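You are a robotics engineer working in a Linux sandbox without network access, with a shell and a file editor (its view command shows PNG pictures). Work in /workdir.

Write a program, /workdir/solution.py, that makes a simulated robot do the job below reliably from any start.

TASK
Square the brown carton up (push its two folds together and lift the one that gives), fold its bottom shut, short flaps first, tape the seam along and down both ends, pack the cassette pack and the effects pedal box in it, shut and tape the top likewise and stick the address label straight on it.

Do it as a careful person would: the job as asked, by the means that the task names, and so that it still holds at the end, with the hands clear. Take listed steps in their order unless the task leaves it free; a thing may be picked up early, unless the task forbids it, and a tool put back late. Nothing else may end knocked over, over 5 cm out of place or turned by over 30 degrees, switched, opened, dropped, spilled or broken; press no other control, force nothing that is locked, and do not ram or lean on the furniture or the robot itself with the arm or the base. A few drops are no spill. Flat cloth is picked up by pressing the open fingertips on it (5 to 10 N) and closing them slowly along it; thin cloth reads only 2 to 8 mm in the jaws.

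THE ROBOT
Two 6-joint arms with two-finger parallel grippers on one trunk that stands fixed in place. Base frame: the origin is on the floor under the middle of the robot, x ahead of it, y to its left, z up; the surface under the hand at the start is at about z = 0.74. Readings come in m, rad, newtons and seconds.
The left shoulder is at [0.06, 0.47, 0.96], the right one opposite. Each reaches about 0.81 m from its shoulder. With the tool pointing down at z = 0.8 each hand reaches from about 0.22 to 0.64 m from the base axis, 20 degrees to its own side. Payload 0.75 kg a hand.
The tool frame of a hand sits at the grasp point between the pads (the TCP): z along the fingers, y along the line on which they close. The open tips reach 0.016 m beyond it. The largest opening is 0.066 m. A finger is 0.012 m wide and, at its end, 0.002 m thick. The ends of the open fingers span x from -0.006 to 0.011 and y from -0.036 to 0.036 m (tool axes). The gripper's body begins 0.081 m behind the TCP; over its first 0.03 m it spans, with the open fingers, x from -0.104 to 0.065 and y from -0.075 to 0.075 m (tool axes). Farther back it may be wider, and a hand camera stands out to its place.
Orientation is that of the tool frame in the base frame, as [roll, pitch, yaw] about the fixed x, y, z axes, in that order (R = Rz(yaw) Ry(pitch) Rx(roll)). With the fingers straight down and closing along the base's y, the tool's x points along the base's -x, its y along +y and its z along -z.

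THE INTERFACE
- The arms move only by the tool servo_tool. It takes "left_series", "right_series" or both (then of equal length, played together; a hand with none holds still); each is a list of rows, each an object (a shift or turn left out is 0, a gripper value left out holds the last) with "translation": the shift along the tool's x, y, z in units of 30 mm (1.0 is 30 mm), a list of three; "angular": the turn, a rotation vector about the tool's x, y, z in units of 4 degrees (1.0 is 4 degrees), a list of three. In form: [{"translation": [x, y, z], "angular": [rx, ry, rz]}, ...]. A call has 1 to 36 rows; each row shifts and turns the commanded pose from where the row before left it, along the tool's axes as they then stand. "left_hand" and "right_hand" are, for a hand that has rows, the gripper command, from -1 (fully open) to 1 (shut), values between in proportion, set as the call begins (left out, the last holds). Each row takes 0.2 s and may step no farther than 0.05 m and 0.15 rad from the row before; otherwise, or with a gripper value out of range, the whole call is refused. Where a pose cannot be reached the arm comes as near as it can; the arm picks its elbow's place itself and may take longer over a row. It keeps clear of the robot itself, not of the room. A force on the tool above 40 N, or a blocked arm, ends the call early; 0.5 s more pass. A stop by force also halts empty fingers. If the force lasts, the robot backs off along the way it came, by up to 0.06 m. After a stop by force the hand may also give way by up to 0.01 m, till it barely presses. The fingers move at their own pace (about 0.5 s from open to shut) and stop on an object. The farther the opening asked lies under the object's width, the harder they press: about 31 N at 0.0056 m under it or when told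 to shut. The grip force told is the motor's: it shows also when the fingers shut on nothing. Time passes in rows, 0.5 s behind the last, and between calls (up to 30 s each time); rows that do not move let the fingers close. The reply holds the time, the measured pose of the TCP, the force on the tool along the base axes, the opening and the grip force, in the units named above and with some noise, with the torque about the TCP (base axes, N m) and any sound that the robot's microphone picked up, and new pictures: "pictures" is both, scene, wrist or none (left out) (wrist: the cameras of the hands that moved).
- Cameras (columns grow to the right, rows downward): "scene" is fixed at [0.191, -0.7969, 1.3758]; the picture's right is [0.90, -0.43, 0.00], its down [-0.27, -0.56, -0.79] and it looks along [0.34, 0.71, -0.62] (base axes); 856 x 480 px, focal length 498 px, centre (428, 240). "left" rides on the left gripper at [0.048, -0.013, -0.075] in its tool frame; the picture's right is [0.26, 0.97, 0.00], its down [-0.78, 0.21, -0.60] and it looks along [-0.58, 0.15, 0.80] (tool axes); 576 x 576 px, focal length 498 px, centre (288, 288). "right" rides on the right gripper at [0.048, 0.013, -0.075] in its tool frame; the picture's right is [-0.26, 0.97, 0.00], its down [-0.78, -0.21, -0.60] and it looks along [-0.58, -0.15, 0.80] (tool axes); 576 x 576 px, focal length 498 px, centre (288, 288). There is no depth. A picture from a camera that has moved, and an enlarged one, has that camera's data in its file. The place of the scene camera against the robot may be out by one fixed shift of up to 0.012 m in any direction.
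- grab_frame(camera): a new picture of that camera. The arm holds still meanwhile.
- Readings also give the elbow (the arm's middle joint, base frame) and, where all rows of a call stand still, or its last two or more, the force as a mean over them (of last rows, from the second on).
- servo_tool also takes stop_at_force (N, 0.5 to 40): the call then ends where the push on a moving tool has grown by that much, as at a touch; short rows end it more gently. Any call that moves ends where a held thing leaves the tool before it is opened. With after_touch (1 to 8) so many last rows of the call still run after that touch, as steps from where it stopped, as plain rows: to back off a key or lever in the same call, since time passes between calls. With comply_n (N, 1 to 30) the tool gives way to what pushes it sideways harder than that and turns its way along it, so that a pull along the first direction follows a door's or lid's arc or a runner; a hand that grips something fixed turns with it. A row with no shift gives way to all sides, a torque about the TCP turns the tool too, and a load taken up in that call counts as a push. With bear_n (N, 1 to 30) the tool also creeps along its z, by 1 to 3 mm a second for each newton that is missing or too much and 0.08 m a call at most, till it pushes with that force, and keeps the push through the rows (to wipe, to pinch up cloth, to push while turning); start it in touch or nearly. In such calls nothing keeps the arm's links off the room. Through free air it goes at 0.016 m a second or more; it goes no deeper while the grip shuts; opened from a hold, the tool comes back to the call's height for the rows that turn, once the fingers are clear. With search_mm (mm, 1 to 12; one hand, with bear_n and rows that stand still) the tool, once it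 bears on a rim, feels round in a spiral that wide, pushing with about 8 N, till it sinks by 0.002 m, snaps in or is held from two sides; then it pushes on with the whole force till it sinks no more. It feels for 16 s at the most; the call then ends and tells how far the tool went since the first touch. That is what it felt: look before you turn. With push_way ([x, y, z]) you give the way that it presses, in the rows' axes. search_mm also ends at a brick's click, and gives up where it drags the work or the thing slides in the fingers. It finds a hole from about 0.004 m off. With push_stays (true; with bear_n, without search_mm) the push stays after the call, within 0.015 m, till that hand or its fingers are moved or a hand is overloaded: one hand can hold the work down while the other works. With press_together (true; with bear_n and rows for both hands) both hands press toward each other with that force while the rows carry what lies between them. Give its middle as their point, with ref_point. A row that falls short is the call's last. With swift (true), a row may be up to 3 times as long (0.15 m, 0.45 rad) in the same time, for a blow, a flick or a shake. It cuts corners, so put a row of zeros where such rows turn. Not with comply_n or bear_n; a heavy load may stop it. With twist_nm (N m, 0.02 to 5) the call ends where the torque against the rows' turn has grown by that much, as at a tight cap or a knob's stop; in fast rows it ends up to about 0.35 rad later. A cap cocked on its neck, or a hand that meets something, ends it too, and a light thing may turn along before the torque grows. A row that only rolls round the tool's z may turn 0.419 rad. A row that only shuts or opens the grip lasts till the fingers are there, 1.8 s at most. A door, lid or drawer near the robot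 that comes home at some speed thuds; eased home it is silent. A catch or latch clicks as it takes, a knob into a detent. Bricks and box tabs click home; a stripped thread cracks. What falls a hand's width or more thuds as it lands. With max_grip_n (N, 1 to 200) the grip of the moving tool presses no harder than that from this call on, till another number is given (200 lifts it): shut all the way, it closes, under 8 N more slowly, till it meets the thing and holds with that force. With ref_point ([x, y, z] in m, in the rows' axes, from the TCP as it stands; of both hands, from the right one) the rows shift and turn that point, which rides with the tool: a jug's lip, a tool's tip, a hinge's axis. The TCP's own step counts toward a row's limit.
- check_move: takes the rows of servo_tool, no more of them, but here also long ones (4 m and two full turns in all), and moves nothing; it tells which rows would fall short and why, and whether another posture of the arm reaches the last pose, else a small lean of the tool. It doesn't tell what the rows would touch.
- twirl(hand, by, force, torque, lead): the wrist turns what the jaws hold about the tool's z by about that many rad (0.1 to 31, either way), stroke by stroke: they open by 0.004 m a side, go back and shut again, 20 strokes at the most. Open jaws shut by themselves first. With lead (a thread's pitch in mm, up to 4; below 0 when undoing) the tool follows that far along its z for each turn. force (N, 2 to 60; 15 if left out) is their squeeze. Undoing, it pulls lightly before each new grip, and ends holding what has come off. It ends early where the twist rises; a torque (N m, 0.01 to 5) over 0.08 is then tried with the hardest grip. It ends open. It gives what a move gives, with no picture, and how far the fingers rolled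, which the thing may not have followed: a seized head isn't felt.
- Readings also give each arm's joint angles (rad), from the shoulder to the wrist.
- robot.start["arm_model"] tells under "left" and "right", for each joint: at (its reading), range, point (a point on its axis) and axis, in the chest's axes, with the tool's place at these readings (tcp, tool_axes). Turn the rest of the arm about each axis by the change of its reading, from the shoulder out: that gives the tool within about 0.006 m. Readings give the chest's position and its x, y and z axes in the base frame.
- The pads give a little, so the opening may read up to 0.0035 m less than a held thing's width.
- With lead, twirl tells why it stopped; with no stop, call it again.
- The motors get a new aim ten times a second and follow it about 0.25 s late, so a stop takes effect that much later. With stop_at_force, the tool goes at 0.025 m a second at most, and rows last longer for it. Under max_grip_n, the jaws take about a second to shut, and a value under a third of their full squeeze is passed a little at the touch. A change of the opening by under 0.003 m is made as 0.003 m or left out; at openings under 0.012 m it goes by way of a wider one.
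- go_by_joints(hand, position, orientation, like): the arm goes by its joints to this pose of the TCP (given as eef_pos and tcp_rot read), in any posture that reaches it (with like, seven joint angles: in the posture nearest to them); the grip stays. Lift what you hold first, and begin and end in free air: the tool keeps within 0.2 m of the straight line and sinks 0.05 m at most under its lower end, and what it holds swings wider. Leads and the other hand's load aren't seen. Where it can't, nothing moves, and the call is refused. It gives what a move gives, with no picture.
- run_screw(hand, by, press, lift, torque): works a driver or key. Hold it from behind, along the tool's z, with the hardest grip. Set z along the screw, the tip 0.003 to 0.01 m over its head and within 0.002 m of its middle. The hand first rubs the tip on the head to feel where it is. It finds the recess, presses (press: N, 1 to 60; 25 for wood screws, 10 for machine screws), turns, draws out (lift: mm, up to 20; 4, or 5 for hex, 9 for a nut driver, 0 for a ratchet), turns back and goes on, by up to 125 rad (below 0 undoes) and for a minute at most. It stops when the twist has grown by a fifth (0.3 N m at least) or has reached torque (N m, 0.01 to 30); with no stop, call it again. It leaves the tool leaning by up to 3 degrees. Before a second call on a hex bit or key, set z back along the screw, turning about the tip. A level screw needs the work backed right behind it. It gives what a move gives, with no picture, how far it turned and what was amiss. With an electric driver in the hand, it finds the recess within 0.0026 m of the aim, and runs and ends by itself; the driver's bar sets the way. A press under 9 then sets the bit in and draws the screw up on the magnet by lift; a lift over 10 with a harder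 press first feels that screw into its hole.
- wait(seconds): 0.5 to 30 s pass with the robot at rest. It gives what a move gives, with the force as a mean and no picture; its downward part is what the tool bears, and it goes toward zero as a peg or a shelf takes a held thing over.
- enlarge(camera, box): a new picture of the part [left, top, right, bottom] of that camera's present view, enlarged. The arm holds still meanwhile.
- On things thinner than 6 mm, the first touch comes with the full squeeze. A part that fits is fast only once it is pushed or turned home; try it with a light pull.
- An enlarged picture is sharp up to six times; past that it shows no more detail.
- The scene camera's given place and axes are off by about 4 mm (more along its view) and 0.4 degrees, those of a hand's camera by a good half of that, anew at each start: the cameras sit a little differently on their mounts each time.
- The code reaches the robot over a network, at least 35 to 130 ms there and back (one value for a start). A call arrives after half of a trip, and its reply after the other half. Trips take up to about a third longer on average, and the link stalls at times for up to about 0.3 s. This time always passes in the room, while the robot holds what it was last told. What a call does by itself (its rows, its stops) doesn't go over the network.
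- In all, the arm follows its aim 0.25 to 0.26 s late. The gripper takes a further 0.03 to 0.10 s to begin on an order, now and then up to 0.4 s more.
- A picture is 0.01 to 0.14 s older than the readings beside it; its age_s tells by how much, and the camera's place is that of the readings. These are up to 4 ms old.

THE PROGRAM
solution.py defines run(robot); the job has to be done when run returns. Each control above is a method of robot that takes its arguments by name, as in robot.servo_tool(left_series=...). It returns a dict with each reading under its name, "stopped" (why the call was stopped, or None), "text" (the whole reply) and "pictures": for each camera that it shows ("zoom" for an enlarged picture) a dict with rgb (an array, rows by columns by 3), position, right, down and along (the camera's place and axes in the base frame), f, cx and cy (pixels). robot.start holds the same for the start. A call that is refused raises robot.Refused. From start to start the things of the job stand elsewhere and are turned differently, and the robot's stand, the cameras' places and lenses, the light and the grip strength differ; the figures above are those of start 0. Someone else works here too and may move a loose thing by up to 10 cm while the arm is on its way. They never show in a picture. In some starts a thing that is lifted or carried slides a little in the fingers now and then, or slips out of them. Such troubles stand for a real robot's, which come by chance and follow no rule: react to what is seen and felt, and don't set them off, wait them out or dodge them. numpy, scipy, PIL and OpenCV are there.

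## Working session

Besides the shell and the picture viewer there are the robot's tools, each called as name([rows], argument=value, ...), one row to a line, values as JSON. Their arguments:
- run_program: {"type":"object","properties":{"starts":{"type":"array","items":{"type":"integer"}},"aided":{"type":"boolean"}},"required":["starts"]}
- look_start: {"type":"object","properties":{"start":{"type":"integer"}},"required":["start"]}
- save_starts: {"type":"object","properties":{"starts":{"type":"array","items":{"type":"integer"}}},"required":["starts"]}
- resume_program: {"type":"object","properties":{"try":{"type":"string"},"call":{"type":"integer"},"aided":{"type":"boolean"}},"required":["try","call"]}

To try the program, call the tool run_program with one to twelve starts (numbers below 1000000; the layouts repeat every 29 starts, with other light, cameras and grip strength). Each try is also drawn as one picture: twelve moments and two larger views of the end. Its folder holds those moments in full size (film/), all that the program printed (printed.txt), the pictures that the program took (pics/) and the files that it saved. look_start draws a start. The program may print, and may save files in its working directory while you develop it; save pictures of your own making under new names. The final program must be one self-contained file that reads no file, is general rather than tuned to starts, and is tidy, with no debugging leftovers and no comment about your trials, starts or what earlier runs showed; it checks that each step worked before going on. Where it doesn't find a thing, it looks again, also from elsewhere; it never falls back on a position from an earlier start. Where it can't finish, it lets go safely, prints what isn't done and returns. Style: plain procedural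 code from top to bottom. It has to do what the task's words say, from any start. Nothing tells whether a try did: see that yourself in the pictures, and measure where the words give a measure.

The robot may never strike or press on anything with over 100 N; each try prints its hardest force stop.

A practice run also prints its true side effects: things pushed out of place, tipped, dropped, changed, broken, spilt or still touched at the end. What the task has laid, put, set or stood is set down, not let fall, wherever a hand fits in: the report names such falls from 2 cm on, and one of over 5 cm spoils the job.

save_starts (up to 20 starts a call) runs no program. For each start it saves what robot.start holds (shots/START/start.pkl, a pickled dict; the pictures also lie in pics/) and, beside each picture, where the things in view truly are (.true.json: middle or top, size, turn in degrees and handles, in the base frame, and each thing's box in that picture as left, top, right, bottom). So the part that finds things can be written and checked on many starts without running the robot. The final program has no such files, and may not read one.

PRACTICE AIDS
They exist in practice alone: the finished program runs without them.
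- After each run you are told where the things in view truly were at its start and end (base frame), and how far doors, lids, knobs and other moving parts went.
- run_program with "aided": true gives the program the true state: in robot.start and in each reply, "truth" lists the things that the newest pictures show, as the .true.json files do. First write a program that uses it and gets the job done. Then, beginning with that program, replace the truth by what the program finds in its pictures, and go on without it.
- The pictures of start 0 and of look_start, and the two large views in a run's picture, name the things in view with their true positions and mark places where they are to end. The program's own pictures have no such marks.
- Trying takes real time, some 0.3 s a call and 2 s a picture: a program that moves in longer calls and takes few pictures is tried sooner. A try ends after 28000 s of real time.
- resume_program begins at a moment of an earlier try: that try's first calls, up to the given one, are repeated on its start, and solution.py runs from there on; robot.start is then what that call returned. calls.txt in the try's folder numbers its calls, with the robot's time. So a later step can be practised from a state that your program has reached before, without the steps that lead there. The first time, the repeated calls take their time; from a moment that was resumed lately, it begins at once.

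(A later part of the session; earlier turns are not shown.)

```bash
cd /workdir; cat f/50_find.py
```

```text
# ---------------------------------------------------------------- the things on the table
# A thing that stands on the table has the pose (x, y, yaw).

CARTON, CASSETTE, PEDAL, LABEL, GUN = 'carton', 'cassette pack', 'effects pedal box', 'label', 'tape gun'
GOODS = {PEDAL: vec(0.105, 0.052, 0.048), CASSETTE: vec(0.112, 0.054, 0.070)}
LABEL_LENGTH, LABEL_WIDTH, FEEDER_TOP = 0.114, 0.076, 0.815
LONG, SHORT, FLAP = 0.21, 0.15, 0.075                  # the carton's walls and flaps
ROLL, ROLLER, ROLLER_RADIUS = vec(0.0365, 0.01, 0), vec(0.1415, -0.051, 0), 0.0115
HANDLE = vec(-0.153, -0.03, -0.014), vec(-0.023, -0.004, 0.014)
GUN_HEIGHT = 0.769
GOOD_FIT = 0.12


def axes_of(pose, z=TABLE):
    return at_height(pose, z), about_axis(2, np.radians(pose[2]))


def boxes_of(name, pose):
    """The boxes that the arms keep clear of. The label points to its free end."""
    if name in GOODS:
        corners = [(GOODS[name] * vec(-0.5, -0.5, 0), GOODS[name] * vec(0.5, 0.5, 1))]
    elif name == LABEL:
        corners = [((-0.087, -0.061, 0), (0.035, 0.061, 0.073))]
    elif name == GUN:
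        return gun_boxes(*axes_of(pose, GUN_HEIGHT))
    else:
        corners = [((-LONG / 2, -0.126, 0), (LONG / 2 + SHORT, 0.126, 0.009))]
    return [block(*axes_of(pose), low, high) for low, high in corners]


def gun_boxes(p, R):
    return [block(p, R, *corners) for corners in (HANDLE, ((-0.02, -0.05, -0.028), (0.085, 0.06, 0.028)),
                                                  ((0.085, -0.063, -0.028), (0.153, -0.005, 0.028)))]


def circle(middle, radius, count):
    return middle + radius * vec([heading(a) for a in np.arange(count) * 360 / count])


def gun_model():
    handle = faces_of(block(np.zeros(3), np.eye(3), HANDLE[0] + 0.002, HANDLE[1] - 0.002))
    faces, lines = [handle], [outline(handle), outline(circle(ROLL + UP * 0.025, 0.038, 16))]
    for middle, radius, half, count in ((ROLL, 0.053, 0.024, 24), (ROLLER, ROLLER_RADIUS, 0.026, 8)):
        rim = circle(middle - UP * half, radius, count)
        lines += [outline(rim), outline(rim + 2 * half * UP)]
        caps = rim[(np.arange(count // 2)[:, None] + [0, 1, count // 2, count // 2 + 1]) % count]
        faces += [[face(a, b - a, 2 * half * UP) for a, b in outline(rim)], caps, caps + 2 * half * UP]
    return np.vstack(faces), np.vstack(lines)


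def flat_model():
    """The upper layer of the flat carton: fold A is at -x, and fold C, which gives, at +x."""
    a, slot, c = -LONG / 2, SHORT - LONG / 2, LONG / 2 + SHORT
    lines = [[(a - 0.001, -0.047, 0.008), (a - 0.001, 0.047, 0.008)], [(c + 0.001, -0.05, 0.011), (c + 0.001, 0.05, 0.011)]]
    for side, (start, end, hinge, low, high) in product((1, -1), ((a + 0.003, slot - 0.003, 0.047, 0.008, 0.012),
                                                                  (slot + 0.002, c - 0.002, 0.0505, 0.015, 0.011))):
        flap = face(vec(start, side * hinge, low), vec(end - start, 0, high - low), vec(0, side * FLAP, 0))
        lines += list(outline(flap)[1:])
    return face(vec(a, -0.125, 0), vec(c - a, 0, 0), vec(0, 0.25, 0))[None] + UP * TABLE, vec(lines) + UP * TABLE


def model_of(name):
    """The faces and lines of a thing that stands at (0, 0, 0)."""
    if name == GUN:
        return [part + UP * GUN_HEIGHT for part in gun_model()]
    if name == CARTON:
        return flat_model()
    if name == LABEL:
        faces = face(vec(-LABEL_LENGTH / 2, -LABEL_WIDTH / 2, FEEDER_TOP), vec(LABEL_LENGTH, 0, 0),
                     vec(0, LABEL_WIDTH, 0))[None]
    else:
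        faces = faces_of(boxes_of(name, np.zeros(3))[0])
    return faces, outline(faces)


def shape_of(name):
    faces, lines = model_of(name)
    return lambda pose: (placed(faces, pose), placed(lines, pose))


def colour_maps(view):
    red, yellow, bright = np.moveaxis(tints(view.rgb) - S.table_tint[view.camera], -1, 0)
    pixel = view.f / max(norm(view.p - vec(0.5, -0.1, TABLE)), 0.35)
    dips = cv2.morphologyEx(bright.astype('f4'), cv2.MORPH_BLACKHAT, np.ones((2 * int(0.006 * pixel) + 1,) * 2))
    brown = cv2.GaussianBlur(ramp(np.abs(red), 0.25, 0.12) * ramp(np.abs(yellow), 0.3, 0.15), (0, 0), 0.008 * pixel)
    maps = {'orange': ramp(red, 0.2, 0.32) * ramp(red, 0.8, 0.62) * ramp(yellow, -0.25, -0.12),
            'red': ramp(red, 0.4, 0.6) * ramp(yellow, -0.02, -0.15),
            'teal': ramp(red, -0.42, -0.56),
            'white': ramp(bright, 0.15, 0.4) * ramp(yellow, -0.1, -0.2),
            'dark': ramp(bright, -0.15, -0.4) * ramp(yellow, -0.15, -0.28) * ramp(red, 0.1, -0.05),
            'brown': brown,
            'table': ramp(yellow, -0.17, -0.08),
            'slot': 3 * cv2.GaussianBlur(ramp(dips, 0.1, 0.45) * ramp(brown, 0.4, 0.6), (0, 0), 0.004 * pixel)}
    return {colour: values.astype('f4') for colour, values in maps.items()}


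def colour_marks(name):
    """Groups of points on and around a thing: (colour, points, weight of the group)."""
    if name in GOODS:
        colour, (a, b, c) = 'teal' if name == PEDAL else 'orange', GOODS[name]
        body = grid(np.linspace(-0.46, 0.46, 6) * a, vec(-0.42, 0, 0.42) * b, TABLE + vec(0.1, 0.5, 0.95) * c)
        return [(colour, body, 1.3), (colour, circle(UP * (TABLE + c / 2), 0.09, 12), -0.7)]
    if name == LABEL:
        around = np.vstack([grid(np.linspace(-0.07, 0.01, 5), (-0.048, 0.048), [FEEDER_TOP]),
                            grid([-0.068], np.linspace(-0.04, 0.04, 6), [FEEDER_TOP])])
        sheet = grid(np.linspace(-0.052, 0.052, 7), np.linspace(-0.034, 0.034, 5), [FEEDER_TOP])
        return [('white', sheet, 0.7), ('dark', around, 0.5), ('white', around, -0.5), ('dark', sheet, -0.3)]
    if name == GUN:
        handle = grid(np.linspace(-0.148, -0.028, 10), (-0.024, -0.01), [GUN_HEIGHT + 0.01])
        top = ROLL + UP * (GUN_HEIGHT + 0.025)
        return [('red', handle, 0.5), ('red', np.vstack([circle(top, 0.015, 4), circle(top, 0.032, 10)]), 0.5),
                ('red', circle(top, 0.047, 10), -0.4)]
    across, slot = np.r_[np.linspace(0.056, 0.12, 6), -np.linspace(0.056, 0.12, 6)], SHORT - LONG / 2
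    beside = np.vstack([grid((slot - 0.02, slot + 0.02), across[::2], [TABLE + 0.012]),
                        grid([slot], (-0.15, -0.025, 0, 0.025, 0.15), [TABLE + 0.012])])
    sheet = grid(np.linspace(-0.09, 0.24, 5), (-0.11, 0, 0.11), [TABLE + 0.012])
    return [('slot', grid([slot], across, [TABLE + 0.012]), 0.8), ('slot', beside, -1), ('brown', sheet, 0.3)]


def colours(view):
    if not hasattr(view, 'colours'):
        view.colours = colour_maps(view)
    return view.colours


def resembles(view, name, pose):
    """Whether what the picture shows of a thing at this pose has its colours. None if it shows too little."""
    marks = []
    for colour, points, weight in colour_marks(name):
        seen = visible(view, placed(points, pose), np.zeros((0, 4, 3)), name)
        if seen.mean() >= 0.3:
            marks.append((colours(view)[colour], points[seen], weight))
    if sum(weight for _, _, weight in marks if weight > 0) < 0.5:
        return None
    return match(view, marks, pose) / sum(weight for _, _, weight in marks if weight > 0) > 0.4


def spot(view, name, low=(0.2, -0.8, -180), high=(0.8, 0.42, 180)):
    """Searches a picture for a thing by its colours and then by its edges. None if it is not there."""
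    def allowed(poses):
        points = poses * vec(1, 1, 0) + UP * (TABLE + 0.03)
        gaps = [box_distance(points, box) for other in (GUN, 'leaflet') if other != name
                for box in S.things.get(other, [])]
        return (np.min(gaps, 0) > 0.02) & (poses[:, 0] > S.near_edge) & (poses[:, 1] < S.left_edge)

    marks = [(colours(view)[colour], points, weight) for colour, points, weight in colour_marks(name)]
    guesses = [scan(view, marks, low, high, allowed)[0]]
    if name in GOODS:
        guesses += [guesses[0] + vec(0, 0, by) for by in (-25, 25)]
    if name == CARTON:
        guesses.append(vec(*placed(vec([[2 * SHORT - LONG, 0, 0]]), guesses[0])[0, :2], wrap(guesses[0][2] + 180)))
    pose, _, quality = best_fit([view], shape_of(name), guesses, (0.008, 0.008, 6), name)
    return pose if quality > GOOD_FIT and resembles(view, name, pose) else None


def table_edges(view):
    """The x of the table's near edge and the y of its left edge."""
    def edge(places, points_at):
        shares = []
        for place in places:
            points = np.vstack([points_at(place + step) for step in (-0.02, -0.01, 0.01, 0.02)])
            pixels = project(view, points)
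            seen = (inside(view, pixels) & ~behind_arms(view, points)).reshape(4, -1).all(0)
            table = sample(colours(view)['table'], pixels).reshape(4, -1)[:, seen]
            shares.append(vec(-1, -1, 1, 1) @ table.sum(1) / (seen.sum() + 3) / 2)
        return places[np.argmax(np.abs(shares))] if np.abs(shares).max() > 0.25 else None

    near = edge(np.arange(0.14, 0.4, 0.004), lambda x: grid([x], np.arange(-0.6, 0.2, 0.02), [TABLE]))
    left = edge(np.arange(0.2, 0.5, 0.004), lambda y: grid(np.arange(0.36, 0.9, 0.015), [y], [TABLE]))
    return near or 0.3, left or 0.3


def note(name, pose):
    S.pose[name], S.things[name] = vec(pose), boxes_of(name, pose)


def is_free(h):
    return not len(S.carried[h]) and not S.force[h].any()


def view_from(h, target, way, far=0.3):
    """Takes the hand's camera to a place that lies this way from the target. None if it cannot get there."""
    options = [q for _ in range(300)
               for q in postures(h, *looking(h, target + unit(unit(way) + S.rng.normal(0, 0.2, 3)) * far, target,
                                             S.rng.uniform(0, 360))) if slack(h, q) > 0.15]
    for q in sorted(options, key=lambda q: norm(q - S.q[h]))[:80]:
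        if clearance(h, q, width=WIDE)[0] > S.gap + 0.01 and route(h, q) is not None:
            travel(h, q)
            grip(h, WIDE)
            return picture(h)
    return None


def table_views(first):
    """Pictures of the table, one after the other: from the scene camera, then from the free hands."""
    yield first
    free = [h for h in HANDS if is_free(h)]
    for h in free:
        park(h)
    yield picture(SCENE)
    for h, x, y in ((RIGHT, 0.48, -0.55), (LEFT, 0.5, 0.15), (RIGHT, 0.48, -0.2), (LEFT, 0.38, 0.05),
                    (LEFT, 0.6, 0.25), (RIGHT, 0.4, -0.68), (RIGHT, 0.6, -0.45)):
        view = view_from(h, vec(x, y, TABLE), UP, 0.42) if h in free else None
        if view:
            yield view
            park(h)


def locate(name, first=None):
    """Searches the whole table for a thing."""
    for view in table_views(first or picture(SCENE)):
        pose = spot(view, name)
        if pose is not None:
            return note(name, pose)
    raise Trouble(f'the {name} was not found')


def look_again(name, *hands):
    """Brings a thing's pose up to date from close by, and searches for the thing if it has gone."""
    before = S.pose[name]
    views = [picture(h) for h in hands] + [close_up(S.things[name][0][0], 0.25 if name in (CARTON, GUN) else 0.16)]
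    pose, _, quality = fit(views, shape_of(name), before, (0.006, 0.006, 4), name)
    verdicts = [resembles(view, name, pose) for view in views]
    if quality > GOOD_FIT and any(verdicts):
        return note(name, pose)
    for view in views:
        pose = spot(view, name, before - vec(0.13, 0.13, 180), before + vec(0.13, 0.13, 180))
        if pose is not None:
            return note(name, fit(views, shape_of(name), pose, (0.003, 0.003, 2), name)[0])
    for h in hands:
        back_off(h)
    locate(name)


def back_off(h, by=0.06):
    """Draws the hand back and up, as far as it can go."""
    p, R = aim(h)
    for way in (unit(UP - R[:, 2]), -R[:, 2], UP):
        if follow(h, S.goal[h], line((p, R), (p + way * by, R), 0.02, 6)) is not None:
            return move(h, (p + way * by, R), step=0.012)


def survey():
    view = picture(SCENE)
    S.near_edge, S.left_edge = table_edges(view)
    for name in (GUN, CARTON, LABEL, *GOODS):
        locate(name, view)
    del S.things['unseen']
    S.gap = 0.02


# ---------------------------------------------------------------- the opened carton
# Lying on its side, it has the pose (x, y, yaw, opening angle). Standing, it has the pose
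# (x, y, yaw, shear, and the angles of its four upper flaps), and its rim is at S.rim.
# It then has the axes d (from end B to end A) and f (from the near wall to the far one).

NEAR, END_A, FAR, END_B = 4, 5, 6, 7
HALF_LONG, HALF_SHORT, END = 0.1067, 0.0767, 0.1085     # to the hinges, and to the outside of an end
BOARD = 0.0035
BOTTOM_UP, UPRIGHT, FLOOR = 0.913, 0.8395, 0.748


def tube(corners, axis, angles, lower_flaps):
    faces = []
    for (a, b), hinge, angle in zip(outline(vec(corners)), (0.0505, 0.047) * 2, angles):
        along = unit(b - a)
        inward = np.cross(axis, along)
        inward = inward * np.sign(inward @ (np.mean(corners, 0) - a))
        a2, width = a + along * 0.004, b - a - along * 0.008
        faces += [face(a - axis * 0.0505, b - a, axis * (0.0505 + hinge)),
                  face(a2 + axis * hinge - (inward * cos(angle) - axis * sin(angle)) * 0.001 * sin(angle), width,
                       FLAP * (axis * cos(angle) + inward * sin(angle)))]
        if lower_flaps:
            faces.append(face(a2 - axis * hinge, width, -axis * FLAP))
    faces = vec(faces)
    per_wall = faces.reshape(4, -1, 4, 3)
    lines = [outline(per_wall[:, 0])[k::4] for k in ((1,) if lower_flaps else (0, 1))]
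    return faces, np.vstack(lines + [outline(per_wall[:, 1:])[k::4] for k in (1, 2, 3)] + [outline(per_wall[:, 1])[::4]])


def lying(pose):
    o, R = axes_of(pose, TABLE + 0.001)
    u, wall = R[:, 0] * (LONG / 2 + 0.002), (R[:, 0] * cos(pose[3]) + UP * sin(pose[3])) * (SHORT + 0.005)
    return tube([o - u, o + u, o + u + wall, o - u + wall], -R[:, 1], [0] * 4, True)


def standing(pose):
    c, d = at_height(pose, S.rim - 0.047), heading(pose[2]) * (HALF_LONG + 0.001)
    f = heading(pose[2] - 90 + pose[3]) * (HALF_SHORT + 0.001)
    return tube([c - d - f, c + d - f, c + d + f, c - d + f], UP, pose[4:], S.rim == BOTTOM_UP)


def note_carton(pose):
    S.pose[CARTON] = pose = vec(pose)
    o, R = axes_of(pose)
    points = ((lying if len(pose) == 4 else standing)(pose)[0].reshape(-1, 3) - o) @ R
    S.things[CARTON] = [block(o, R, points.min(0) - 0.001, points.max(0) + 0.003)]
    if len(pose) > 4:
        S.c, S.d, S.f = at_height(pose, S.rim), R[:, 0], -R[:, 1]


def on_carton(s, w, z):
    """A place along d, along f and above the rim."""
    return S.c + S.d * s + S.f * w + UP * z


def look_at_carton(*hands, expect=None):
    """Brings the opened carton's pose up to date. expect gives the angles that should have changed."""
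    guess = S.pose[CARTON].copy()
    shape, spread = (lying, vec(0.006, 0.006, 3, 4)) if len(guess) == 4 else (standing, vec(0.006, 0.006, 3, 1, *[3] * 4))
    for k, angle in (expect or {}).items():
        guess[k] = angle
    views = [picture(h) for h in hands] + [close_up(S.things[CARTON][0][0], 0.23)]
    near = [guess] + [guess + np.pad(by, (0, len(guess) - 3)) for by in grid((-0.015, 0.015), (-0.015, 0.015), [0])]
    pose, _, quality = best_fit(views, shape, near, spread, CARTON)
    if quality < GOOD_FIT:
        around = grid(*[np.linspace(-0.1, 0.1, 9)] * 2, (-12, 0, 12))
        pose, _, quality = best_fit(views, shape, guess + np.pad(around, ((0, 0), (0, len(guess) - 3))), spread, CARTON)
    for h in HANDS:
        view = view_from(h, S.things[CARTON][0][0], UP, 0.4) if quality < GOOD_FIT and is_free(h) else None
        if view:
            views.append(view)
            pose, _, quality = best_fit([view], shape, guess + np.pad(around, ((0, 0), (0, len(guess) - 3))), spread, CARTON)
    if quality < GOOD_FIT:
        raise Trouble('the carton was not found')
    for k in expect or {}:
        tries = [np.r_[pose[:k], angle, pose[k + 1:]] for angle in np.arange(2, 125, 12)]
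        pose = best_fit(views, shape, [pose] + tries, np.where(np.arange(len(pose)) == k, 4, spread / 4), CARTON)[0]
    note_carton(fit(views, shape, pose, spread / 2, CARTON)[0] if expect else pose)
    return S.pose[CARTON]
```

```bash
cd /workdir; cat f/55_poses.py f/58_places.py
```

```text
# ---------------------------------------------------------------- poses of the hands at the lying carton

def pinning(pose, inward, z):
    """The left fingertips at the near edge of the lowest flap."""
    o, (u, v, _) = axes_of(pose)[0], axes_of(pose)[1].T
    side = -unit(v + 0.55 * u)
    return poised(o + u * 0.025 + v * (inward - 0.1255) + UP * z, frame(lean(side, 46), np.cross(side, UP)))


def lifting(pose, angle, radius=0.135):
    """The right hand, open round fold C, with its lower fingertip on the wall that swings up."""
    o, (u, v, _) = axes_of(pose)[0], axes_of(pose)[1].T
    tip = o + u * LONG / 2 - v * 0.02 + radius * (u * cos(angle) + UP * sin(angle))
    return poised(tip + UP * 0.001, frame(lean(u, 50), v), y=0.034)


def lifting_arc(pose, start, end):
    return [lifting(pose, angle) for angle in np.linspace(start, end, 2 + int(abs(end - start) / 8))]


def sliding(start, end):
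    """Poses of the flat carton on its way to another one. It shifts first and turns later."""
    def middle(pose):
        return heading(pose[2])[:2] * SHORT / 2

    a, b = start[:2] + middle(start), end[:2] + middle(end)
    poses = [vec(*(a + (b - a) * t * (2 - t)), start[2] + wrap(end[2] - start[2]) * t) for t in np.linspace(0, 1, 8)]
    return [pose - np.r_[middle(pose), 0] for pose in poses]


def dragging(pose, z=0.0, force=0.0):
    """The right hand's open fingertips on the middle of the flat carton."""
    o, R = axes_of(pose, TABLE + 2 * BOARD + z)
    return (*poised(o + R[:, 0] * SHORT / 2, frame(-UP, R[:, 1])), -UP * force)


def raising(pose, site):
    """The right hand pinches the upper wall of the squared carton and stands it at the site, bottom up."""
    o, (u, v, _) = axes_of(pose)[0], axes_of(pose)[1].T
    half, level = (u * cos(pose[3]) + UP * sin(pose[3])) * HALF_SHORT, frame(v, u)
    middle = o + UP * BOARD / 2 + half
    poses = [(middle + half - v * back + UP * z, turn(-u, pitch) @ level)
             for back, z, pitch in ((0.16, 0.025, 12), (0.13, 0, 6), (0.09, 0, 0), (0.058, 0, 0))]
    for t in np.r_[np.linspace(0, 1, 11), 1]:
        tilt = 90 * min(1.25 * t, 1)
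        Q = turn(UP, wrap(site[2] - pose[2]) * t) @ turn(-u, tilt)
        over = middle + (at_height(site, 0) - middle) * t + heading(-120) * 0.075 * sin(180 * t)
        z = TABLE + 0.1255 * sin(tilt) + 0.0785 * cos(tilt) + 0.02 * (len(poses) < 15) + 0.025 * sin(180 * t)
        poses.append((at_height(over, z) + Q @ (half - v * 0.058), Q @ level))
    return poses


# ---------------------------------------------------------------- poses of the hands at the standing carton

TOP = 0.005                # the outside of the shut long flaps, above the rim
FLAP_SIDE = {NEAR: -1, FAR: 1}
CREASE = [(-0.055, 0.09, 35), (-0.02, 0.062, 35), (0.005, 0.062, 35), (0.02, 0.057, 35), (0.042, 0.04, 25),
          (0.048, 0, 22), (0.05, -0.03, 22)]
POKE = [(-0.05, 0.11), (-0.02, 0.062), (0.005, 0.062), (0.025, 0.057), (0.045, 0.038), (0.055, 0.01), (0.055, -0.01)]
UNPOKE = [(0.05, 0.005), (0.03, 0.02), (-0.005, 0.04), (-0.04, 0.06)]
SWING = 78


def bracing(z, flap_angle=0.0):
    """The right hand astride the near wall or, higher up, astride its flap."""
    return poised(on_carton(-0.045, np.clip(z, 0, FLAP) * sin(flap_angle) - HALF_SHORT, z), frame(-UP, S.d))


def creasing(inward, z, slant, opening=WIDE):
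    """The left hand astride end A, with its inner fingertip at this place."""
    return poised(on_carton(HALF_LONG - inward, -0.037, z), frame(lean(S.d, slant), S.f), y=opening / 2)


def pinching(flap, inward, out, angle=None):
    """The left hand on a long flap, from end A."""
    hinge = on_carton(HALF_LONG - inward, FLAP_SIDE[flap] * HALF_SHORT, BOARD)
    upright = poised(hinge + UP * out, frame(lean(S.d, 80), -UP))
    return turned(upright, hinge, -FLAP_SIDE[flap] * S.d, S.pose[CARTON][flap] if angle is None else angle)


def swinging(flap, start, end):
    return [pinching(flap, 0.03, 0.057, angle) for angle in np.linspace(start, end, 2 + int(abs(end - start) / 8))]


def poking(inward, z):
    """The right hand's shut fingertips over end B."""
    side = unit(-S.d - S.f * np.clip((0.045 - inward) * 7, 0, 0.6))
    return poised(on_carton(inward - HALF_LONG, -0.012, z), frame(lean(side, 50), -UP))


def holding(s, z):
    """The left hand with a fingertip on each long flap."""
    return poised(on_carton(s, 0, TOP + z), frame(lean(S.d, 46), -UP), x=0.008)


def steadying(out, z):
    """The left hand's shut fingertips on the far long flap, beside the tape's way."""
    side = unit(S.d + S.f)
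    return poised(on_carton(0.05, 0.042, TOP + 0.001 + z) + side * out, frame(lean(side, 58), -UP))


def gun_grip(pose, z=0.0):
    p, R = axes_of(pose, GUN_HEIGHT + z)
    return p + R @ vec(-0.043, -0.017, -0.004), frame(lean(-R[:, 0], 40), R[:, 0])


def with_gun(p, R, force=NO_FORCE):
    """The hand's pose that puts the gun at this place."""
    hand = R @ S.gun[1].T
    return p - hand @ S.gun[0], hand, force


def taping(s, z, rise, along=0.0, up=0.0):
    """The gun's roller at s and z over the seam, with the handle rising toward end A, and a force."""
    R = frame(-S.f, -S.d * cos(rise) - UP * sin(rise))
    return with_gun(on_carton(s, 0, TOP + z) - R @ ROLLER, R, S.d * along + UP * up)


def tape_way():
    at, r = END + ROLLER_RADIUS, ROLLER_RADIUS
    return [taping(*key) for key in ((-0.17, 0.05, 80), (-0.15, -0.02, 110), (-at, -0.055, 125), (-at, -0.01, 125),
                                     (-0.098, 0.02, 80), (0.01, r, 70), (0.098, r, 45), (at + 0.012, 0.012, 38),
                                     (at, -0.055, 25), (at, -0.055, 55), (0.15, -0.07, 55), (0.16, 0.06, 55))]


def clamping(h, middle, yaw, roll, gap=0.0, force=0.0):
    """The hands on the two ends: the right one is the pivot, and the left one rolls the carton."""
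    d = heading(yaw)
    if h == LEFT:
        across = turn(d, roll - 25) @ UP
        R = frame(-d * cos(6 * across[2]) - across * sin(6 * across[2]), across)
    else:
        side = unit(UP - np.cross(d, UP))
        R = frame(d * cos(33) - side * sin(33), np.cross(d, side) * -np.sign(np.cross(d, side)[2]))
    return (*poised(middle - SIDE[h] * d * (END + gap + 0.001), R, x=0.001), SIDE[h] * d * force)


def flip_keys(pose, site):
    """The middle (x, y, z), yaw, roll, gap and force of the clamp that turns the carton over."""
    here, there, yaw = pose[:2], site[:2], pose[2] + wrap(site[2] - pose[2])
    return [(*here, 0.848, pose[2], 0, 0.012, 0), (*here, 0.848, pose[2], 0, 0, 0), (*here, 0.848, pose[2], 0, 0, 10),
            (*here, 0.88, pose[2], 0, 0, 10), *[(*there, 0.91, yaw, roll, 0, 10) for roll in range(0, -181, -20)],
            (*there, 0.8105, yaw, -180, 0, 10), (*there, 0.8105, yaw, -180, 0, 0), (*there, 0.8105, yaw, -180, 0.02, 0)]


def flip_poses(h, keys):
    return [clamping(h, vec(key[:3]), *key[3:]) for key in keys]


LOAD_GRIP = {PEDAL: 0.046, CASSETTE: 0.06}
LOAD_WAY = {PEDAL: [(-0.03, 0.19, 8, 15), (-0.04, 0.04, 8, 15), (-0.04, 0.012, 8, 27), (-0.04, 0.001, 8, 27)],
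            CASSETTE: [(0.025, 0.19, -5, 15), (0.028, 0.03, -5, 15), (0.028, 0.006, -5, 27), (-0.008, 0.006, 0, 27),
                       (-0.008, -0.001, 0, 27)]}


def loading_grip(name, pose, z=0.0):
    """The right hand on one of the goods, leaning toward the robot."""
    u = heading(pose[2]) * np.sign(heading(pose[2]) @ S.f)
    return at_height(pose, TABLE + LOAD_GRIP[name] + z) + u * 0.02, frame(lean(-u, 27), -UP)


def loading(name, s, z, tilt, slant):
    """One of the goods over the carton's floor, tilted about a lower edge so that the hand fits in."""
    edge = at_height(on_carton(s, 0.035, 0), FLOOR + z) + S.d * np.sign(tilt) * GOODS[name][1] / 2
    level = at_height(on_carton(s, 0.035, 0), FLOOR + z + LOAD_GRIP[name]), frame(lean(-S.f, slant), -UP)
    return turned(level, edge, -S.f, tilt)


def carrying(name, pose, slant, z=0.0):
    """The left hand on the top of one of the goods, leaning along it. A far lean has the camera below."""
    u = heading(pose[2])
    p = at_height(pose, TABLE + GOODS[name][2] - 0.015 + z) + u * 0.02 * sin(slant)
    return p, frame(lean(u, slant), u * np.sign(slant - 30))


LABEL_SIDE = -0.034
LAY = [(0.03, 0.11), (0.027, 0.07), (0.027, 0.055), (0.035, 0.035), (0.041, 0.02), (0.043, 0.01)]


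def label_grip(point, along, pitch, skew):
    """The left hand on the label's free end, from where the label runs along this way."""
    R = frame(lean(-along, 90 - pitch), np.cross(UP, along))
    return poised(point, R @ turn(vec(0, 1, 0), skew))


def peeling(pose, skew):
    along = -heading(pose[2])
    end = at_height(pose, FEEDER_TOP) - along * (LABEL_LENGTH / 2 - 0.013)
    return [label_grip(end - along * back + UP * z, along, 15, skew)
            for back, z in ((0.05, 0.05), (0.03, 0), (0, 0), (0.01, 0.003), (0.03, 0.01), (0.06, 0.02), (0.11, 0.04))]


def laying(s, z, skew):
    return label_grip(on_carton(s, LABEL_SIDE, TOP + z), -S.d, 25, skew)


def dabbing(s, z):
    """The right hand's half open fingertips on the label."""
    return poised(on_carton(s, LABEL_SIDE, TOP + z), frame(lean(-S.d, 8), -S.d))


# ---------------------------------------------------------------- choosing places
# A move is (hand, opening, poses).

LOOSE = (CARTON, *GOODS)


def nominal_gun():
    (p, R), (p2, R2) = gun_grip(np.zeros(3)), axes_of(np.zeros(3), GUN_HEIGHT)
    R = turn(R[:, 1], 5) @ R
    return R.T @ (p2 - p), R.T @ R2


def squaring_moves(pose):
    return [(LEFT, 0, [pinning(pose, -0.016, 0.035), pinning(pose, -0.016, 0), pinning(pose, 0.01, 0.003)]),
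            (RIGHT, WIDE, [moved(lifting(pose, 0, 0.17), UP * 0.05), lifting(pose, 0, 0.17), *lifting_arc(pose, 0, 145)]),
            (RIGHT, WIDE, raising(vec(*pose[:3], 90), S.site))]


def working_moves(site):
    """What the hands do with the carton when it stands at the site."""
    moves = [(h, WIDE * (h == LEFT), flip_poses(h, flip_keys(site, site))) for h in HANDS]
    for rim in (BOTTOM_UP, UPRIGHT):
        S.c, S.d, S.f = at_height(site, rim), heading(site[2]), heading(site[2] - 90)
        moves += [(LEFT, 0.04, [pinching(flap, -0.05, 0.075, 0), *swinging(flap, 0, SWING)]) for flap in FLAP_SIDE]
        moves += [(RIGHT, 0.033, [bracing(0.09), bracing(-0.007)]), (LEFT, WIDE, [creasing(*key) for key in CREASE]),
                  (RIGHT, 0, [poking(*key) for key in POKE]), (LEFT, WIDE, [holding(0.1, 0.09), holding(0.06, 0)]),
                  (LEFT, 0, [steadying(0.05, 0.04), steadying(0, 0)]), (RIGHT, 0.03, tape_way())]
    moves += [(RIGHT, WIDE, [loading(name, *key) for key in LOAD_WAY[name]]) for name in GOODS]
    return moves + [(LEFT, 0.01, [laying(*key, 0) for key in LAY]), (RIGHT, 0.04, [dabbing(-0.05, 0.04), dabbing(0.05, 0)])]


def best_plan(h, opening, poses, skip):
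    """The best postures for a move, and their worth: it is below 0 where the move leaves no margin."""
    def plan_worth(plan):
        return min(ease(h, plan) - 0.1, 10 * (clearance(h, plan, (*skip, 'arm', 'table'), opening).min() - 0.008),
                   5 * (0.598 - norm(links(h, plan)[3] - SHOULDER[h]).max()))
    return max(((plan, plan_worth(plan)) for plan in plans(h, poses)), key=lambda found: found[1], default=(None, -1))


def worth(moves, skip=LOOSE):
    return min(best_plan(*move_, skip)[1] for move_ in moves)


def swept(moves):
    """The balls near the table that the arms fill in these moves."""
    balls = []
    for h, opening, poses in moves:
        plan = best_plan(h, opening, poses, LOOSE)[0]
        if plan is not None:
            centres, radii = arm_balls(h, plan, opening)
            balls += list(np.column_stack([centres.reshape(-1, 3), np.tile(radii, len(plan))]))
    return vec([ball for ball in balls if ball[2] - ball[3] < TABLE + 0.1]).reshape(-1, 4)


def lying_balls(pose, angles):
    """Points all over the lying carton, as it is opened to these angles."""
    faces = np.vstack([lying(vec(*pose[:3], angle))[0] for angle in angles])
    shares = grid(*[np.linspace(0, 1, 6)] * 2)
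    points = faces[:, :1] + shares @ (faces[:, [1, 3]] - faces[:, :1])
    return np.pad(points.reshape(-1, 3), ((0, 0), (0, 1)))


def gap_to(balls, boxes):
    return min((box_distance(balls[:, :3], box) - balls[:, 3]).min() for box in boxes)


def fixed_boxes():
    return [box for name, boxes in S.things.items() if name not in LOOSE for box in boxes]


def edge_gap(points):
    """How far the points stay within the table's edges."""
    return min(points[:, 0].min() - S.near_edge, S.left_edge - points[:, 1].max())


def site_balls(site):
    return balls_in(block(*axes_of(site), (-END, -0.1, 0), (END, 0.1, 0.1)), 0.02)


def choose_site():
    """The place at which both hands work best on the standing carton."""
    def site_worth(site):
        corners = placed(grid((-END, END), (-HALF_SHORT, HALF_SHORT), [0]), site)
        return min(worth(working_moves(site)), 10 * (edge_gap(corners) + 0.015),
                   10 * (gap_to(site_balls(site), fixed_boxes()) - 0.01))

    S.gun = nominal_gun()
    S.site = max(grid(np.arange(0.41, 0.48, 0.02), (-0.12, -0.135, -0.15), (124, 130)), key=site_worth)


def squaring_room(pose):
    """The room for the left fingertips on the table, and for the walls as they are folded over."""
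    return min(edge_gap(placed(vec([[0.025, -0.142, 0]]), pose)) - 0.003,
               gap_to(lying_balls(pose, (0, 100, 120, 138)), fixed_boxes()))


def squaring_place():
    """The pose at which to open the flat carton: its present one if that will do."""
    def margin(pose):
        return min(squaring_room(pose), worth(squaring_moves(pose)) / 10 + 0.004)

    start = S.pose[CARTON]
    if margin(start) > 0.009:
        return start
    best = (margin(start) + 0.002, start)
    for pose in S.rng.uniform((0.4, -0.24, -128), (0.54, -0.04, -80), (600, 3)):
        cost = norm(pose[:2] - start[:2]) / 50 + abs(wrap(pose[2] - start[2])) / 25000
        if min(squaring_room(pose), 0.02) - cost > best[0] and postures(LEFT, *pinning(pose, 0.01, 0)):
            way = np.vstack([lying_balls(step, [0]) for step in sliding(start, pose)[2:]])
            best = max(best, (min(margin(pose), gap_to(way, fixed_boxes()) + 0.005, 0.02) - cost, pose), key=lambda x: x[0])
    return best[1]


def carrying_way(name, start, end):
    """The left hand's best way to move one of the goods: (worth, slant, turn at the start, turn at the end)."""
    best = (-2,)
    for slant in (0, 14, 28, 42, 55):
        for a, b in product((0, 180), repeat=2):
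            keys = ((start, a, 0), (start, a, 0.09), (end, b, 0.09), (end, b, 0))
            poses = [carrying(name, pose + vec(0, 0, by), slant, z) for pose, by, z in keys]
            twist = abs(wrap(end[2] + b - start[2] - a))
            best = max(best, (min(worth([(LEFT, WIDE, poses)], [name]), 0.12) - twist / 5000, slant, a, b))
        if best[0] > 0.06:
            break
    return best


def room_at(name, pose, zone):
    """How far one of the goods would stay from the zone (balls), the other things and the table's edges."""
    box = boxes_of(name, pose)[0]
    corners = faces_of(box).reshape(-1, 3)
    others = [other for key, boxes in S.things.items() if key != name for other in boxes]
    return min(gap_to(zone, [box]), gap_to(balls_in(box, 0.012), others) - 0.01, edge_gap(corners) + 0.01)


def parking_place(name, zone):
    """A place outside the zone to which the left hand can move one of the goods."""
    options = S.rng.uniform((S.near_edge, -0.05, -90), (0.62, S.left_edge, 90), (1500, 3))
    options = options[norm(options[:, :2] - SHOULDER[LEFT][:2]) < 0.6]
    scored = [(min(room_at(name, pose, zone), 0.03) - 0.03 * norm(pose[:2] - S.pose[name][:2]), pose) for pose in options]
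    best = sorted(scored, key=lambda found: -found[0])[:20]
    return max(best, key=lambda found: found[0] + 0.2 * min(carrying_way(name, S.pose[name], found[1])[0], 0.06))[1]


def loading_worth(name, pose):
    poses = [loading_grip(name, pose), loading_grip(name, pose, 0.2)]
    return min(worth([(RIGHT, WIDE, poses)], [name]),
               worth([(RIGHT, WIDE, poses + [loading(name, *key) for key in LOAD_WAY[name]])]))


def handover_place(name):
    """A place to which the left hand can bring one of the goods and from which the right hand can take it."""
    options = S.rng.uniform((S.near_edge, -0.02, -30), (0.55, 0.16, 110), (700, 3))
    options = [pose for pose in options if room_at(name, pose, site_balls(S.pose[CARTON])) > 0.008]
    best = sorted(((min(loading_worth(name, pose), 0.15), pose) for pose in options[:150]), key=lambda found: -found[0])
    return max(((min(value, carrying_way(name, S.pose[name], pose)[0] + 0.05), pose) for value, pose in best[:15]),
               key=lambda found: found[0], default=(-1, None))


def label_skew():
    """The angle at which the left hand best takes the label and lays it on."""
    def skew_worth(skew):
        return min(worth([(LEFT, 0.03, peeling(S.pose[LABEL], skew))], [LABEL]),
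                   worth([(LEFT, 0, [laying(*key, skew) for key in LAY])]), 0.12) - abs(skew) / 1000
    return max(range(-45, 46, 15), key=skew_worth)
```

```bash
cd /workdir; cat f/60_carry.py f/62_square.py f/64_fold.py
```

```text
# ---------------------------------------------------------------- picking up and setting down

WEIGHT = {PEDAL: 2.5, CASSETTE: 2.0, GUN: 2.5}


def has_moved(before, now):
    return norm((now - before)[:3] * vec(1, 1, 0.002)) > 0.02


def reach_for(h, name, poses_at, opening):
    """Takes the hand to the first of its poses at a thing, and gives them anew after a look from there."""
    before = S.pose[name]
    approach(h, *poses_at(before), grip_to=opening)
    if name == CARTON and len(before) > 3:
        look_at_carton(h)
    else:
        look_again(name, h)
    if has_moved(before, S.pose[name]):
        raise Trouble(f'the {name} is not where it was')
    return poses_at(S.pose[name])


def close_on(h, what, width, tolerance):
    """Shuts the jaws, and opens them again if they have not met a thing of this width."""
    opening = S.width[h]
    grip(h, 0)
    if abs(S.width[h] - width) > tolerance:
        grip(h, opening)
        raise Trouble(f'the {h} hand missed the {what}')


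def pick(h, name, pose_at, opening, width, onward=()):
    """Grips a thing. pose_at(pose, z) gives the hand's pose at z over its grip."""
    _, down, *_ = reach_for(h, name, lambda pose: [pose_at(pose, 0.065), pose_at(pose, 0), *onward], opening)
    move(h, moved(down, UP * 0.04))
    settle(h)
    move(h, down, step=0.01)
    close_on(h, name, width, 0.005)
    balls = in_tool(h, np.vstack([balls_in(box, 0.014) for box in S.things.pop(name)]))
    take_up(h, balls, WEIGHT[name], balls[:, :3].mean(0))
    S.held[h] = name, down, opening


def haul(h, end):
    """Carries a thing over to a pose, as low as is safe."""
    for z in (0.03, 0.06, 0.1, 0.15, 0.2):
        poses = [(at_height(aim(h)[0], end[0][2] + z), aim(h)[1]), moved(end, UP * z)]
        plan = follow(h, S.goal[h], path(h, *poses))
        if plan is not None and clearance(h, plan[len(path(h, poses[0])) - 1:]).min() > 0.012:
            return move(h, *poses)
    shift(h, UP * max(end[0][2] + 0.1 - aim(h)[0][2], 0))
    approach(h, moved(end, UP * 0.1), end)


def set_down(h, end, pose):
    """Sets the held thing down at its new pose, for which the hand has to be at the end pose."""
    haul(h, end)
    move(h, moved(end, UP * 0.015))
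    settle(h)
    move(h, moved(end, -UP * 0.002), step=0.005)
    name, _, opening = S.held.pop(h)
    take_up(h)
    note(name, pose)
    move(h, end, end, grip=opening, may_slip=True)
    shift(h, UP * 0.07, step=0.015)
    look_again(name, h)


def carry(name, place):
    """The left hand moves one of the goods to a place."""
    value, slant, a, b = carrying_way(name, S.pose[name], place)
    if value < -0.5:
        raise Trouble(f'the {name} is out of reach')
    end = carrying(name, place + vec(0, 0, b), slant)
    pick(LEFT, name, lambda pose, z: carrying(name, pose + vec(0, 0, a), slant, z), WIDE, GOODS[name][1] - 0.0015,
         [moved(carrying(name, S.pose[name] + vec(0, 0, a), slant), UP * 0.09), moved(end, UP * 0.09), end])
    set_down(LEFT, end, place)


def make_room(zone):
    """Moves the goods that stand in the zone out of it."""
    for _ in range(4):
        names = [name for name in GOODS if name in S.things and gap_to(zone, S.things[name]) < 0.008]
        if not names:
            break
        places = {name: parking_place(name, zone) for name in names}
        name = max(names, key=lambda n: min(room_at(n, places[n], zone), carrying_way(n, S.pose[n], places[n])[0]))
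        if room_at(name, places[name], zone) < gap_to(zone, S.things[name]) + 0.005:
            break
        carry(name, places[name])
    park(LEFT)


def let_go():
    """Ends all pushing, puts back what is still held, and takes both hands away."""
    for h in HANDS:
        aim_here(h)
        play({h: [aim(h)] * 2}, may_slip=True)
    for h in HANDS:
        if h in S.held and S.width[h] > 0.012:
            set_down(h, put_back_pose(h), S.pose[S.held[h][0]])
        elif h in S.held:
            name = S.held.pop(h)[0]
            note(name, vec(*where(h)[0][:2], S.pose[name][2]))
        take_up(h)
        if clearance(h, S.q[h], ['arm'])[0] < S.gap:
            move(h, aim(h), aim(h), grip=max(S.width[h], 0.02), may_slip=True)
            draw_out(h)
    for h in HANDS:
        park(h)


def put_back_pose(h):
    name, pose, _ = S.held[h]
    return with_gun(*axes_of(S.pose[GUN], GUN_HEIGHT))[:2] if name == GUN else pose


def draw_out(h):
    """Draws the fingers back along their length, or else upward, till they are clear of everything."""
    for _ in range(6):
        p, R = aim(h)
        ways = [way for way in (-R[:, 2], unit(UP - R[:, 2]), UP) if way[2] > -0.05
                and follow(h, S.goal[h], line((p, R), (p + way * 0.035, R), 0.012, 6)) is not None]
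        if not ways or clearance(h, S.q[h], ['arm'])[0] > S.gap:
            return
        move(h, (p + ways[0] * 0.035, R), step=0.012, may_slip=True)


def check_table():
    """Looks whether everything on the table is still where it was."""
    for h in HANDS:
        park(h)
    view = picture(SCENE)
    for name in [name for name in (GUN, LABEL, *GOODS) if name in S.things]:
        if resembles(view, name, S.pose[name]) is False:
            look_again(name)
    if len(S.pose[CARTON]) == 3:
        look_again(CARTON)
    else:
        look_at_carton()


def attempt(step, *details, tries=4):
    """Does a step, and begins it afresh when it has gone wrong."""
    for tried in range(1, tries + 1):
        try:
            if tried > 1:
                let_go()
                check_table()
            return step(*details)
        except Trouble as trouble:
            if tried == tries:
                raise
            print(f'Trying again, since {trouble}.')


# ---------------------------------------------------------------- squaring the carton up

def lay_out():
    """Clears the table's middle, and slides the flat carton to where both hands can open it."""
    for _ in range(3):
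        start, place = S.pose[CARTON], squaring_place()
        make_room(np.vstack([swept(squaring_moves(place) + working_moves(S.site)), site_balls(S.site),
                             lying_balls(place, (100, 120, 140)), *(lying_balls(pose, [0]) for pose in sliding(start, place))]))
        if place is start:
            return
        hover, *way = reach_for(RIGHT, CARTON, lambda pose: [dragging(pose, 0.05)[:2], *(
            dragging(step, 0, 8) for step in sliding(pose, place))], WIDE)
        move(RIGHT, dragging(S.pose[CARTON], 0.012), way[0], step=0.006)
        move(RIGHT, *way[1:], step=0.008, spin=3)
        move(RIGHT, dragging(place), dragging(place, 0.07), step=0.015)
        note(CARTON, place)
        look_again(CARTON, RIGHT)
        if norm((S.pose[CARTON] - place) * vec(1, 1, 0.002)) < 0.008:
            return


def pin_lower_flap():
    """The left fingertips go in between the carton's layers and hold the lower one down."""
    _, table, _ = reach_for(LEFT, CARTON, lambda pose: squaring_moves(pose)[0][2], 0)
    pose = S.pose[CARTON]
    move(LEFT, moved(table, UP * 0.01), step=0.01)
    off = feel(LEFT, table, -UP * 4)
    move(LEFT, moved(pinning(pose, -0.014, 0.009), off), moved(pinning(pose, -0.01, 0.0062), off), step=0.003)
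    settle(LEFT, 0.001)
    move(LEFT, moved(pinning(pose, 0.003, 0.0062), off), moved(pinning(pose, 0.009, 0.003), off), step=0.003)
    press(LEFT, -UP * 7)


def opening_angle(expected):
    """How far the lying carton is open, or None if it does not look open."""
    view, spread = close_up(at_height(S.pose[CARTON], TABLE + 0.07), 0.25), vec(0.004, 0.004, 2, 4)
    guesses = [vec(*S.pose[CARTON][:3], expected + by) for by in (-20, -10, 0, 10, 20) if expected + by > 15]
    pose, _, quality = best_fit([view], lying, guesses, spread, CARTON)
    if quality < GOOD_FIT or pose[3] < 15:
        return None
    note_carton(pose)
    return pose[3]


def lift_fold():
    """The right hand gets under fold C, and pushes it toward fold A and up."""
    pose = S.pose[CARTON]
    start = max(pose[3] - 15, 0) if len(pose) > 3 else 0
    hover, beside = moved(lifting(pose, start, 0.17), UP * 0.05), lifting(pose, start, 0.17)
    if start:
        hover = moved(beside, heading(pose[2]) * 0.05)
    approach(RIGHT, hover, beside, *lifting_arc(pose, start, 145), grip_to=WIDE)
    if start:
        return move(RIGHT, beside, lifting(pose, start), step=0.012)
    look_again(CARTON, RIGHT)
    pose, S.contact[RIGHT] = S.pose[CARTON], vec(0, 0.034, TIP)
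    move(RIGHT, moved(lifting(pose, 0, 0.165), UP * 0.01), step=0.01)
    off = feel(RIGHT, lifting(pose, 0, 0.165), -UP * 4)
    move(RIGHT, (*moved(lifting(pose, 0, 0.162), off), -UP), (*moved(lifting(pose, 0, 0.136), off), -UP), step=0.004)
    move(RIGHT, *lifting_arc(pose, 0, 55), step=0.006, may_slip=True)
    take_up(RIGHT)
    if opening_angle(50) is None:
        move(RIGHT, *lifting_arc(pose, 55, 0), beside, hover, step=0.01, may_slip=True)
        raise Trouble('the carton did not open')


def square_up():
    """Opens the carton, and folds it over so far that it springs back to a right angle."""
    if len(S.pose[CARTON]) == 3:
        lay_out()
        park(RIGHT)
    elif S.pose[CARTON][3] > 88:
        return
    pin_lower_flap()
    lift_fold()
    angle = S.pose[CARTON][3]
    for _ in range(8):
        pose = S.pose[CARTON]
        move(RIGHT, *lifting_arc(pose, angle - 5, S.over_fold), step=0.012, may_slip=True)
        pause(10)
        back = S.over_fold - 72
        move(RIGHT, *lifting_arc(pose, S.over_fold, back), step=0.012, may_slip=True)
        angle = opening_angle(S.over_fold - 48)
        if angle is None:
            raise Trouble('the carton got away from the hands')
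        if angle > 88.5:
            break
        S.over_fold = min(S.over_fold + max(0.65 * (90 - angle), 1.2), 150)
    shift(RIGHT, heading(pose[2]) * 0.07 + UP * 0.02)
    move(LEFT, pinning(pose, 0.008, 0.008), pinning(pose, -0.025, 0.035), step=0.008)
    draw_out(LEFT)
    park(LEFT)
    if abs(look_at_carton()[3] - 90) > 6:
        raise Trouble('the carton does not stay square')


def stand_up():
    """Stands the squared carton on its top flaps."""
    if len(S.pose[CARTON]) > 4:
        return
    poses = reach_for(RIGHT, CARTON, lambda pose: raising(pose, S.site), WIDE * 0.7)
    move(RIGHT, *poses[1:3], step=0.015)
    settle(RIGHT)
    move(RIGHT, poses[3], step=0.008)
    close_on(RIGHT, 'carton', 0.003, 0.0025)
    shear = 90 - S.pose[CARTON][3]
    move(RIGHT, *poses[4:-1], step=0.015, spin=4)
    settle(RIGHT)
    move(RIGHT, poses[-1], step=0.005)
    S.rim = BOTTOM_UP
    note_carton(vec(*S.site, shear, 0, 0, 0, 0))
    grip(RIGHT, 0.033)
    shift(RIGHT, UP * 0.115, step=0.015)
    look_at_carton(RIGHT)


# ---------------------------------------------------------------- folding the flaps

def pinch_near_wall():
    _, _, down = reach_for(RIGHT, CARTON, lambda pose: [bracing(z, pose[NEAR]) for z in (0.11, 0.07, -0.007)], 0.04)
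    move(RIGHT, bracing(0.09, S.pose[CARTON][NEAR]))
    settle(RIGHT)
    move(RIGHT, bracing(0.07, S.pose[CARTON][NEAR]), down, step=0.015)
    close_on(RIGHT, 'carton', 0.003, 0.0025)


def recentre():
    """Slides the open carton back to its site."""
    pose = S.pose[CARTON].copy()
    by = vec(*(S.site - pose[:3])[:2], wrap(S.site[2] - pose[2]))
    if norm(by * vec(1, 1, 0.002)) < 0.012:
        return
    pinch_near_wall()
    lifted = moved(aim(RIGHT), UP * 0.006)
    pose[:3] += by
    note_carton(pose)
    move(RIGHT, lifted, bracing(-0.001), bracing(-0.007), step=0.005, spin=2)
    grip(RIGHT, 0.04)
    move(RIGHT, bracing(0.11), step=0.015)
    look_at_carton(RIGHT)


def brace():
    """The right hand holds the carton down by its near wall."""
    pinch_near_wall()
    p, R = aim(RIGHT)
    move(RIGHT, (p + S.f * 0.003, turn(S.d, 4.5) @ R, -UP * 10), spin=1.5)


def unbrace():
    move(RIGHT, bracing(-0.007), spin=1.5)
    grip(RIGHT, 0.033)
    move(RIGHT, bracing(0.11))


def fold_end_a():
    """Creases the short flap at end A against its wall, so that it stays down."""
    if S.pose[CARTON][END_A] > 70:
        return
    recentre()
    brace()
    approach(LEFT, *(creasing(*key) for key in CREASE), grip_to=WIDE)
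    move(LEFT, creasing(*CREASE[1]))
    settle(LEFT)
    move(LEFT, *(creasing(*key) for key in between(CREASE[1:], 4)))
    for opening in (0.052, 0.04, 0.028, 0.016):
        move(LEFT, creasing(0.93 * opening - 0.002, -0.032, 22, opening), grip=opening)
    pause(12)
    out = [(0.016, -0.032, 22), (0.045, -0.03, 22), (0.04, 0.03, 25), (0, 0.06, 35), (-0.05, 0.09, 40)]
    move(LEFT, *(creasing(*key, 0.055) for key in between(out, 3)), grip=0.055, may_slip=True)
    if look_at_carton(LEFT, expect={END_A: 95})[END_A] < 70:
        raise Trouble('a short flap does not stay down')


def take_flap(flap):
    """The left hand pinches a long flap."""
    def poses_at(pose):
        return [pinching(flap, -0.05, 0.075), pinching(flap, -0.012, 0.064), *swinging(flap, pose[flap], SWING)]

    _, before, on, *_ = reach_for(LEFT, CARTON, poses_at, 0.04)
    move(LEFT, before)
    settle(LEFT)
    move(LEFT, on, step=0.01)
    close_on(LEFT, 'flap', 0.003, 0.0025)


def swing(flap, start, end):
    move(LEFT, *((*pose, -UP * 6) for pose in swinging(flap, start, end)), spin=4)


def leave_flap(flap):
    pause(8)
    swing(flap, SWING, 48)
    press(LEFT, NO_FORCE)
    move(LEFT, aim(LEFT), aim(LEFT), grip=0.018, may_slip=True)
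    shift(LEFT, -aim(LEFT)[1][:, 2] * 0.075, step=0.012)
    if look_at_carton(LEFT, expect={flap: 45, END_B: 50})[flap] < 34:
        raise Trouble('a long flap springs back too far')


def fold_end_b():
    """The right hand holds the short flap at end B down while the left one folds the far flap over it."""
    if min(S.pose[CARTON][[FAR, END_B]]) > 34:
        return
    take_flap(FAR)
    swing(FAR, S.pose[CARTON][FAR], 0)
    if S.force[RIGHT].any():
        unbrace()
    approach(RIGHT, *(poking(*key) for key in POKE), grip_to=0)
    move(RIGHT, poking(*POKE[1]))
    settle(RIGHT)
    move(RIGHT, *(poking(*key) for key in between(POKE[1:], 4)))
    swing(FAR, 0, 45)
    move(RIGHT, *(poking(*key) for key in between(POKE[-1:] + UNPOKE, 3)))
    shift(RIGHT, -S.d * 0.04 - S.f * 0.05 + UP * 0.04)
    swing(FAR, 45, SWING)
    park(RIGHT)
    leave_flap(FAR)
    if S.pose[CARTON][END_B] < 34:
        raise Trouble('a short flap came up again')


def fold_near_flap():
    take_flap(NEAR)
    swing(NEAR, S.pose[CARTON][NEAR], SWING)
    leave_flap(NEAR)


def hold_shut():
    """The left hand presses both long flaps down."""
    reach_for(LEFT, CARTON, lambda pose: [holding(0.11, 0.1), holding(0.06, 0.065), holding(0.06, 0)], WIDE)
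    move(LEFT, holding(0.06, 0.065))
    settle(LEFT)
    move(LEFT, holding(0.06, 0.015), step=0.008)
    move(LEFT, (*holding(0.06, 0), -UP * 10), step=0.004, grip=0.05)
    if lag(LEFT)[2] < -0.008 or min(look_at_carton(expect={NEAR: 90, FAR: 90})[[NEAR, FAR]]) < 80:
        raise Trouble('the long flaps do not lie flat')
    S.pose[CARTON][4:] = 90
    note_carton(S.pose[CARTON])


def fold_flaps():
    attempt(fold_end_a)
    attempt(fold_end_b)
    attempt(fold_near_flap)
```

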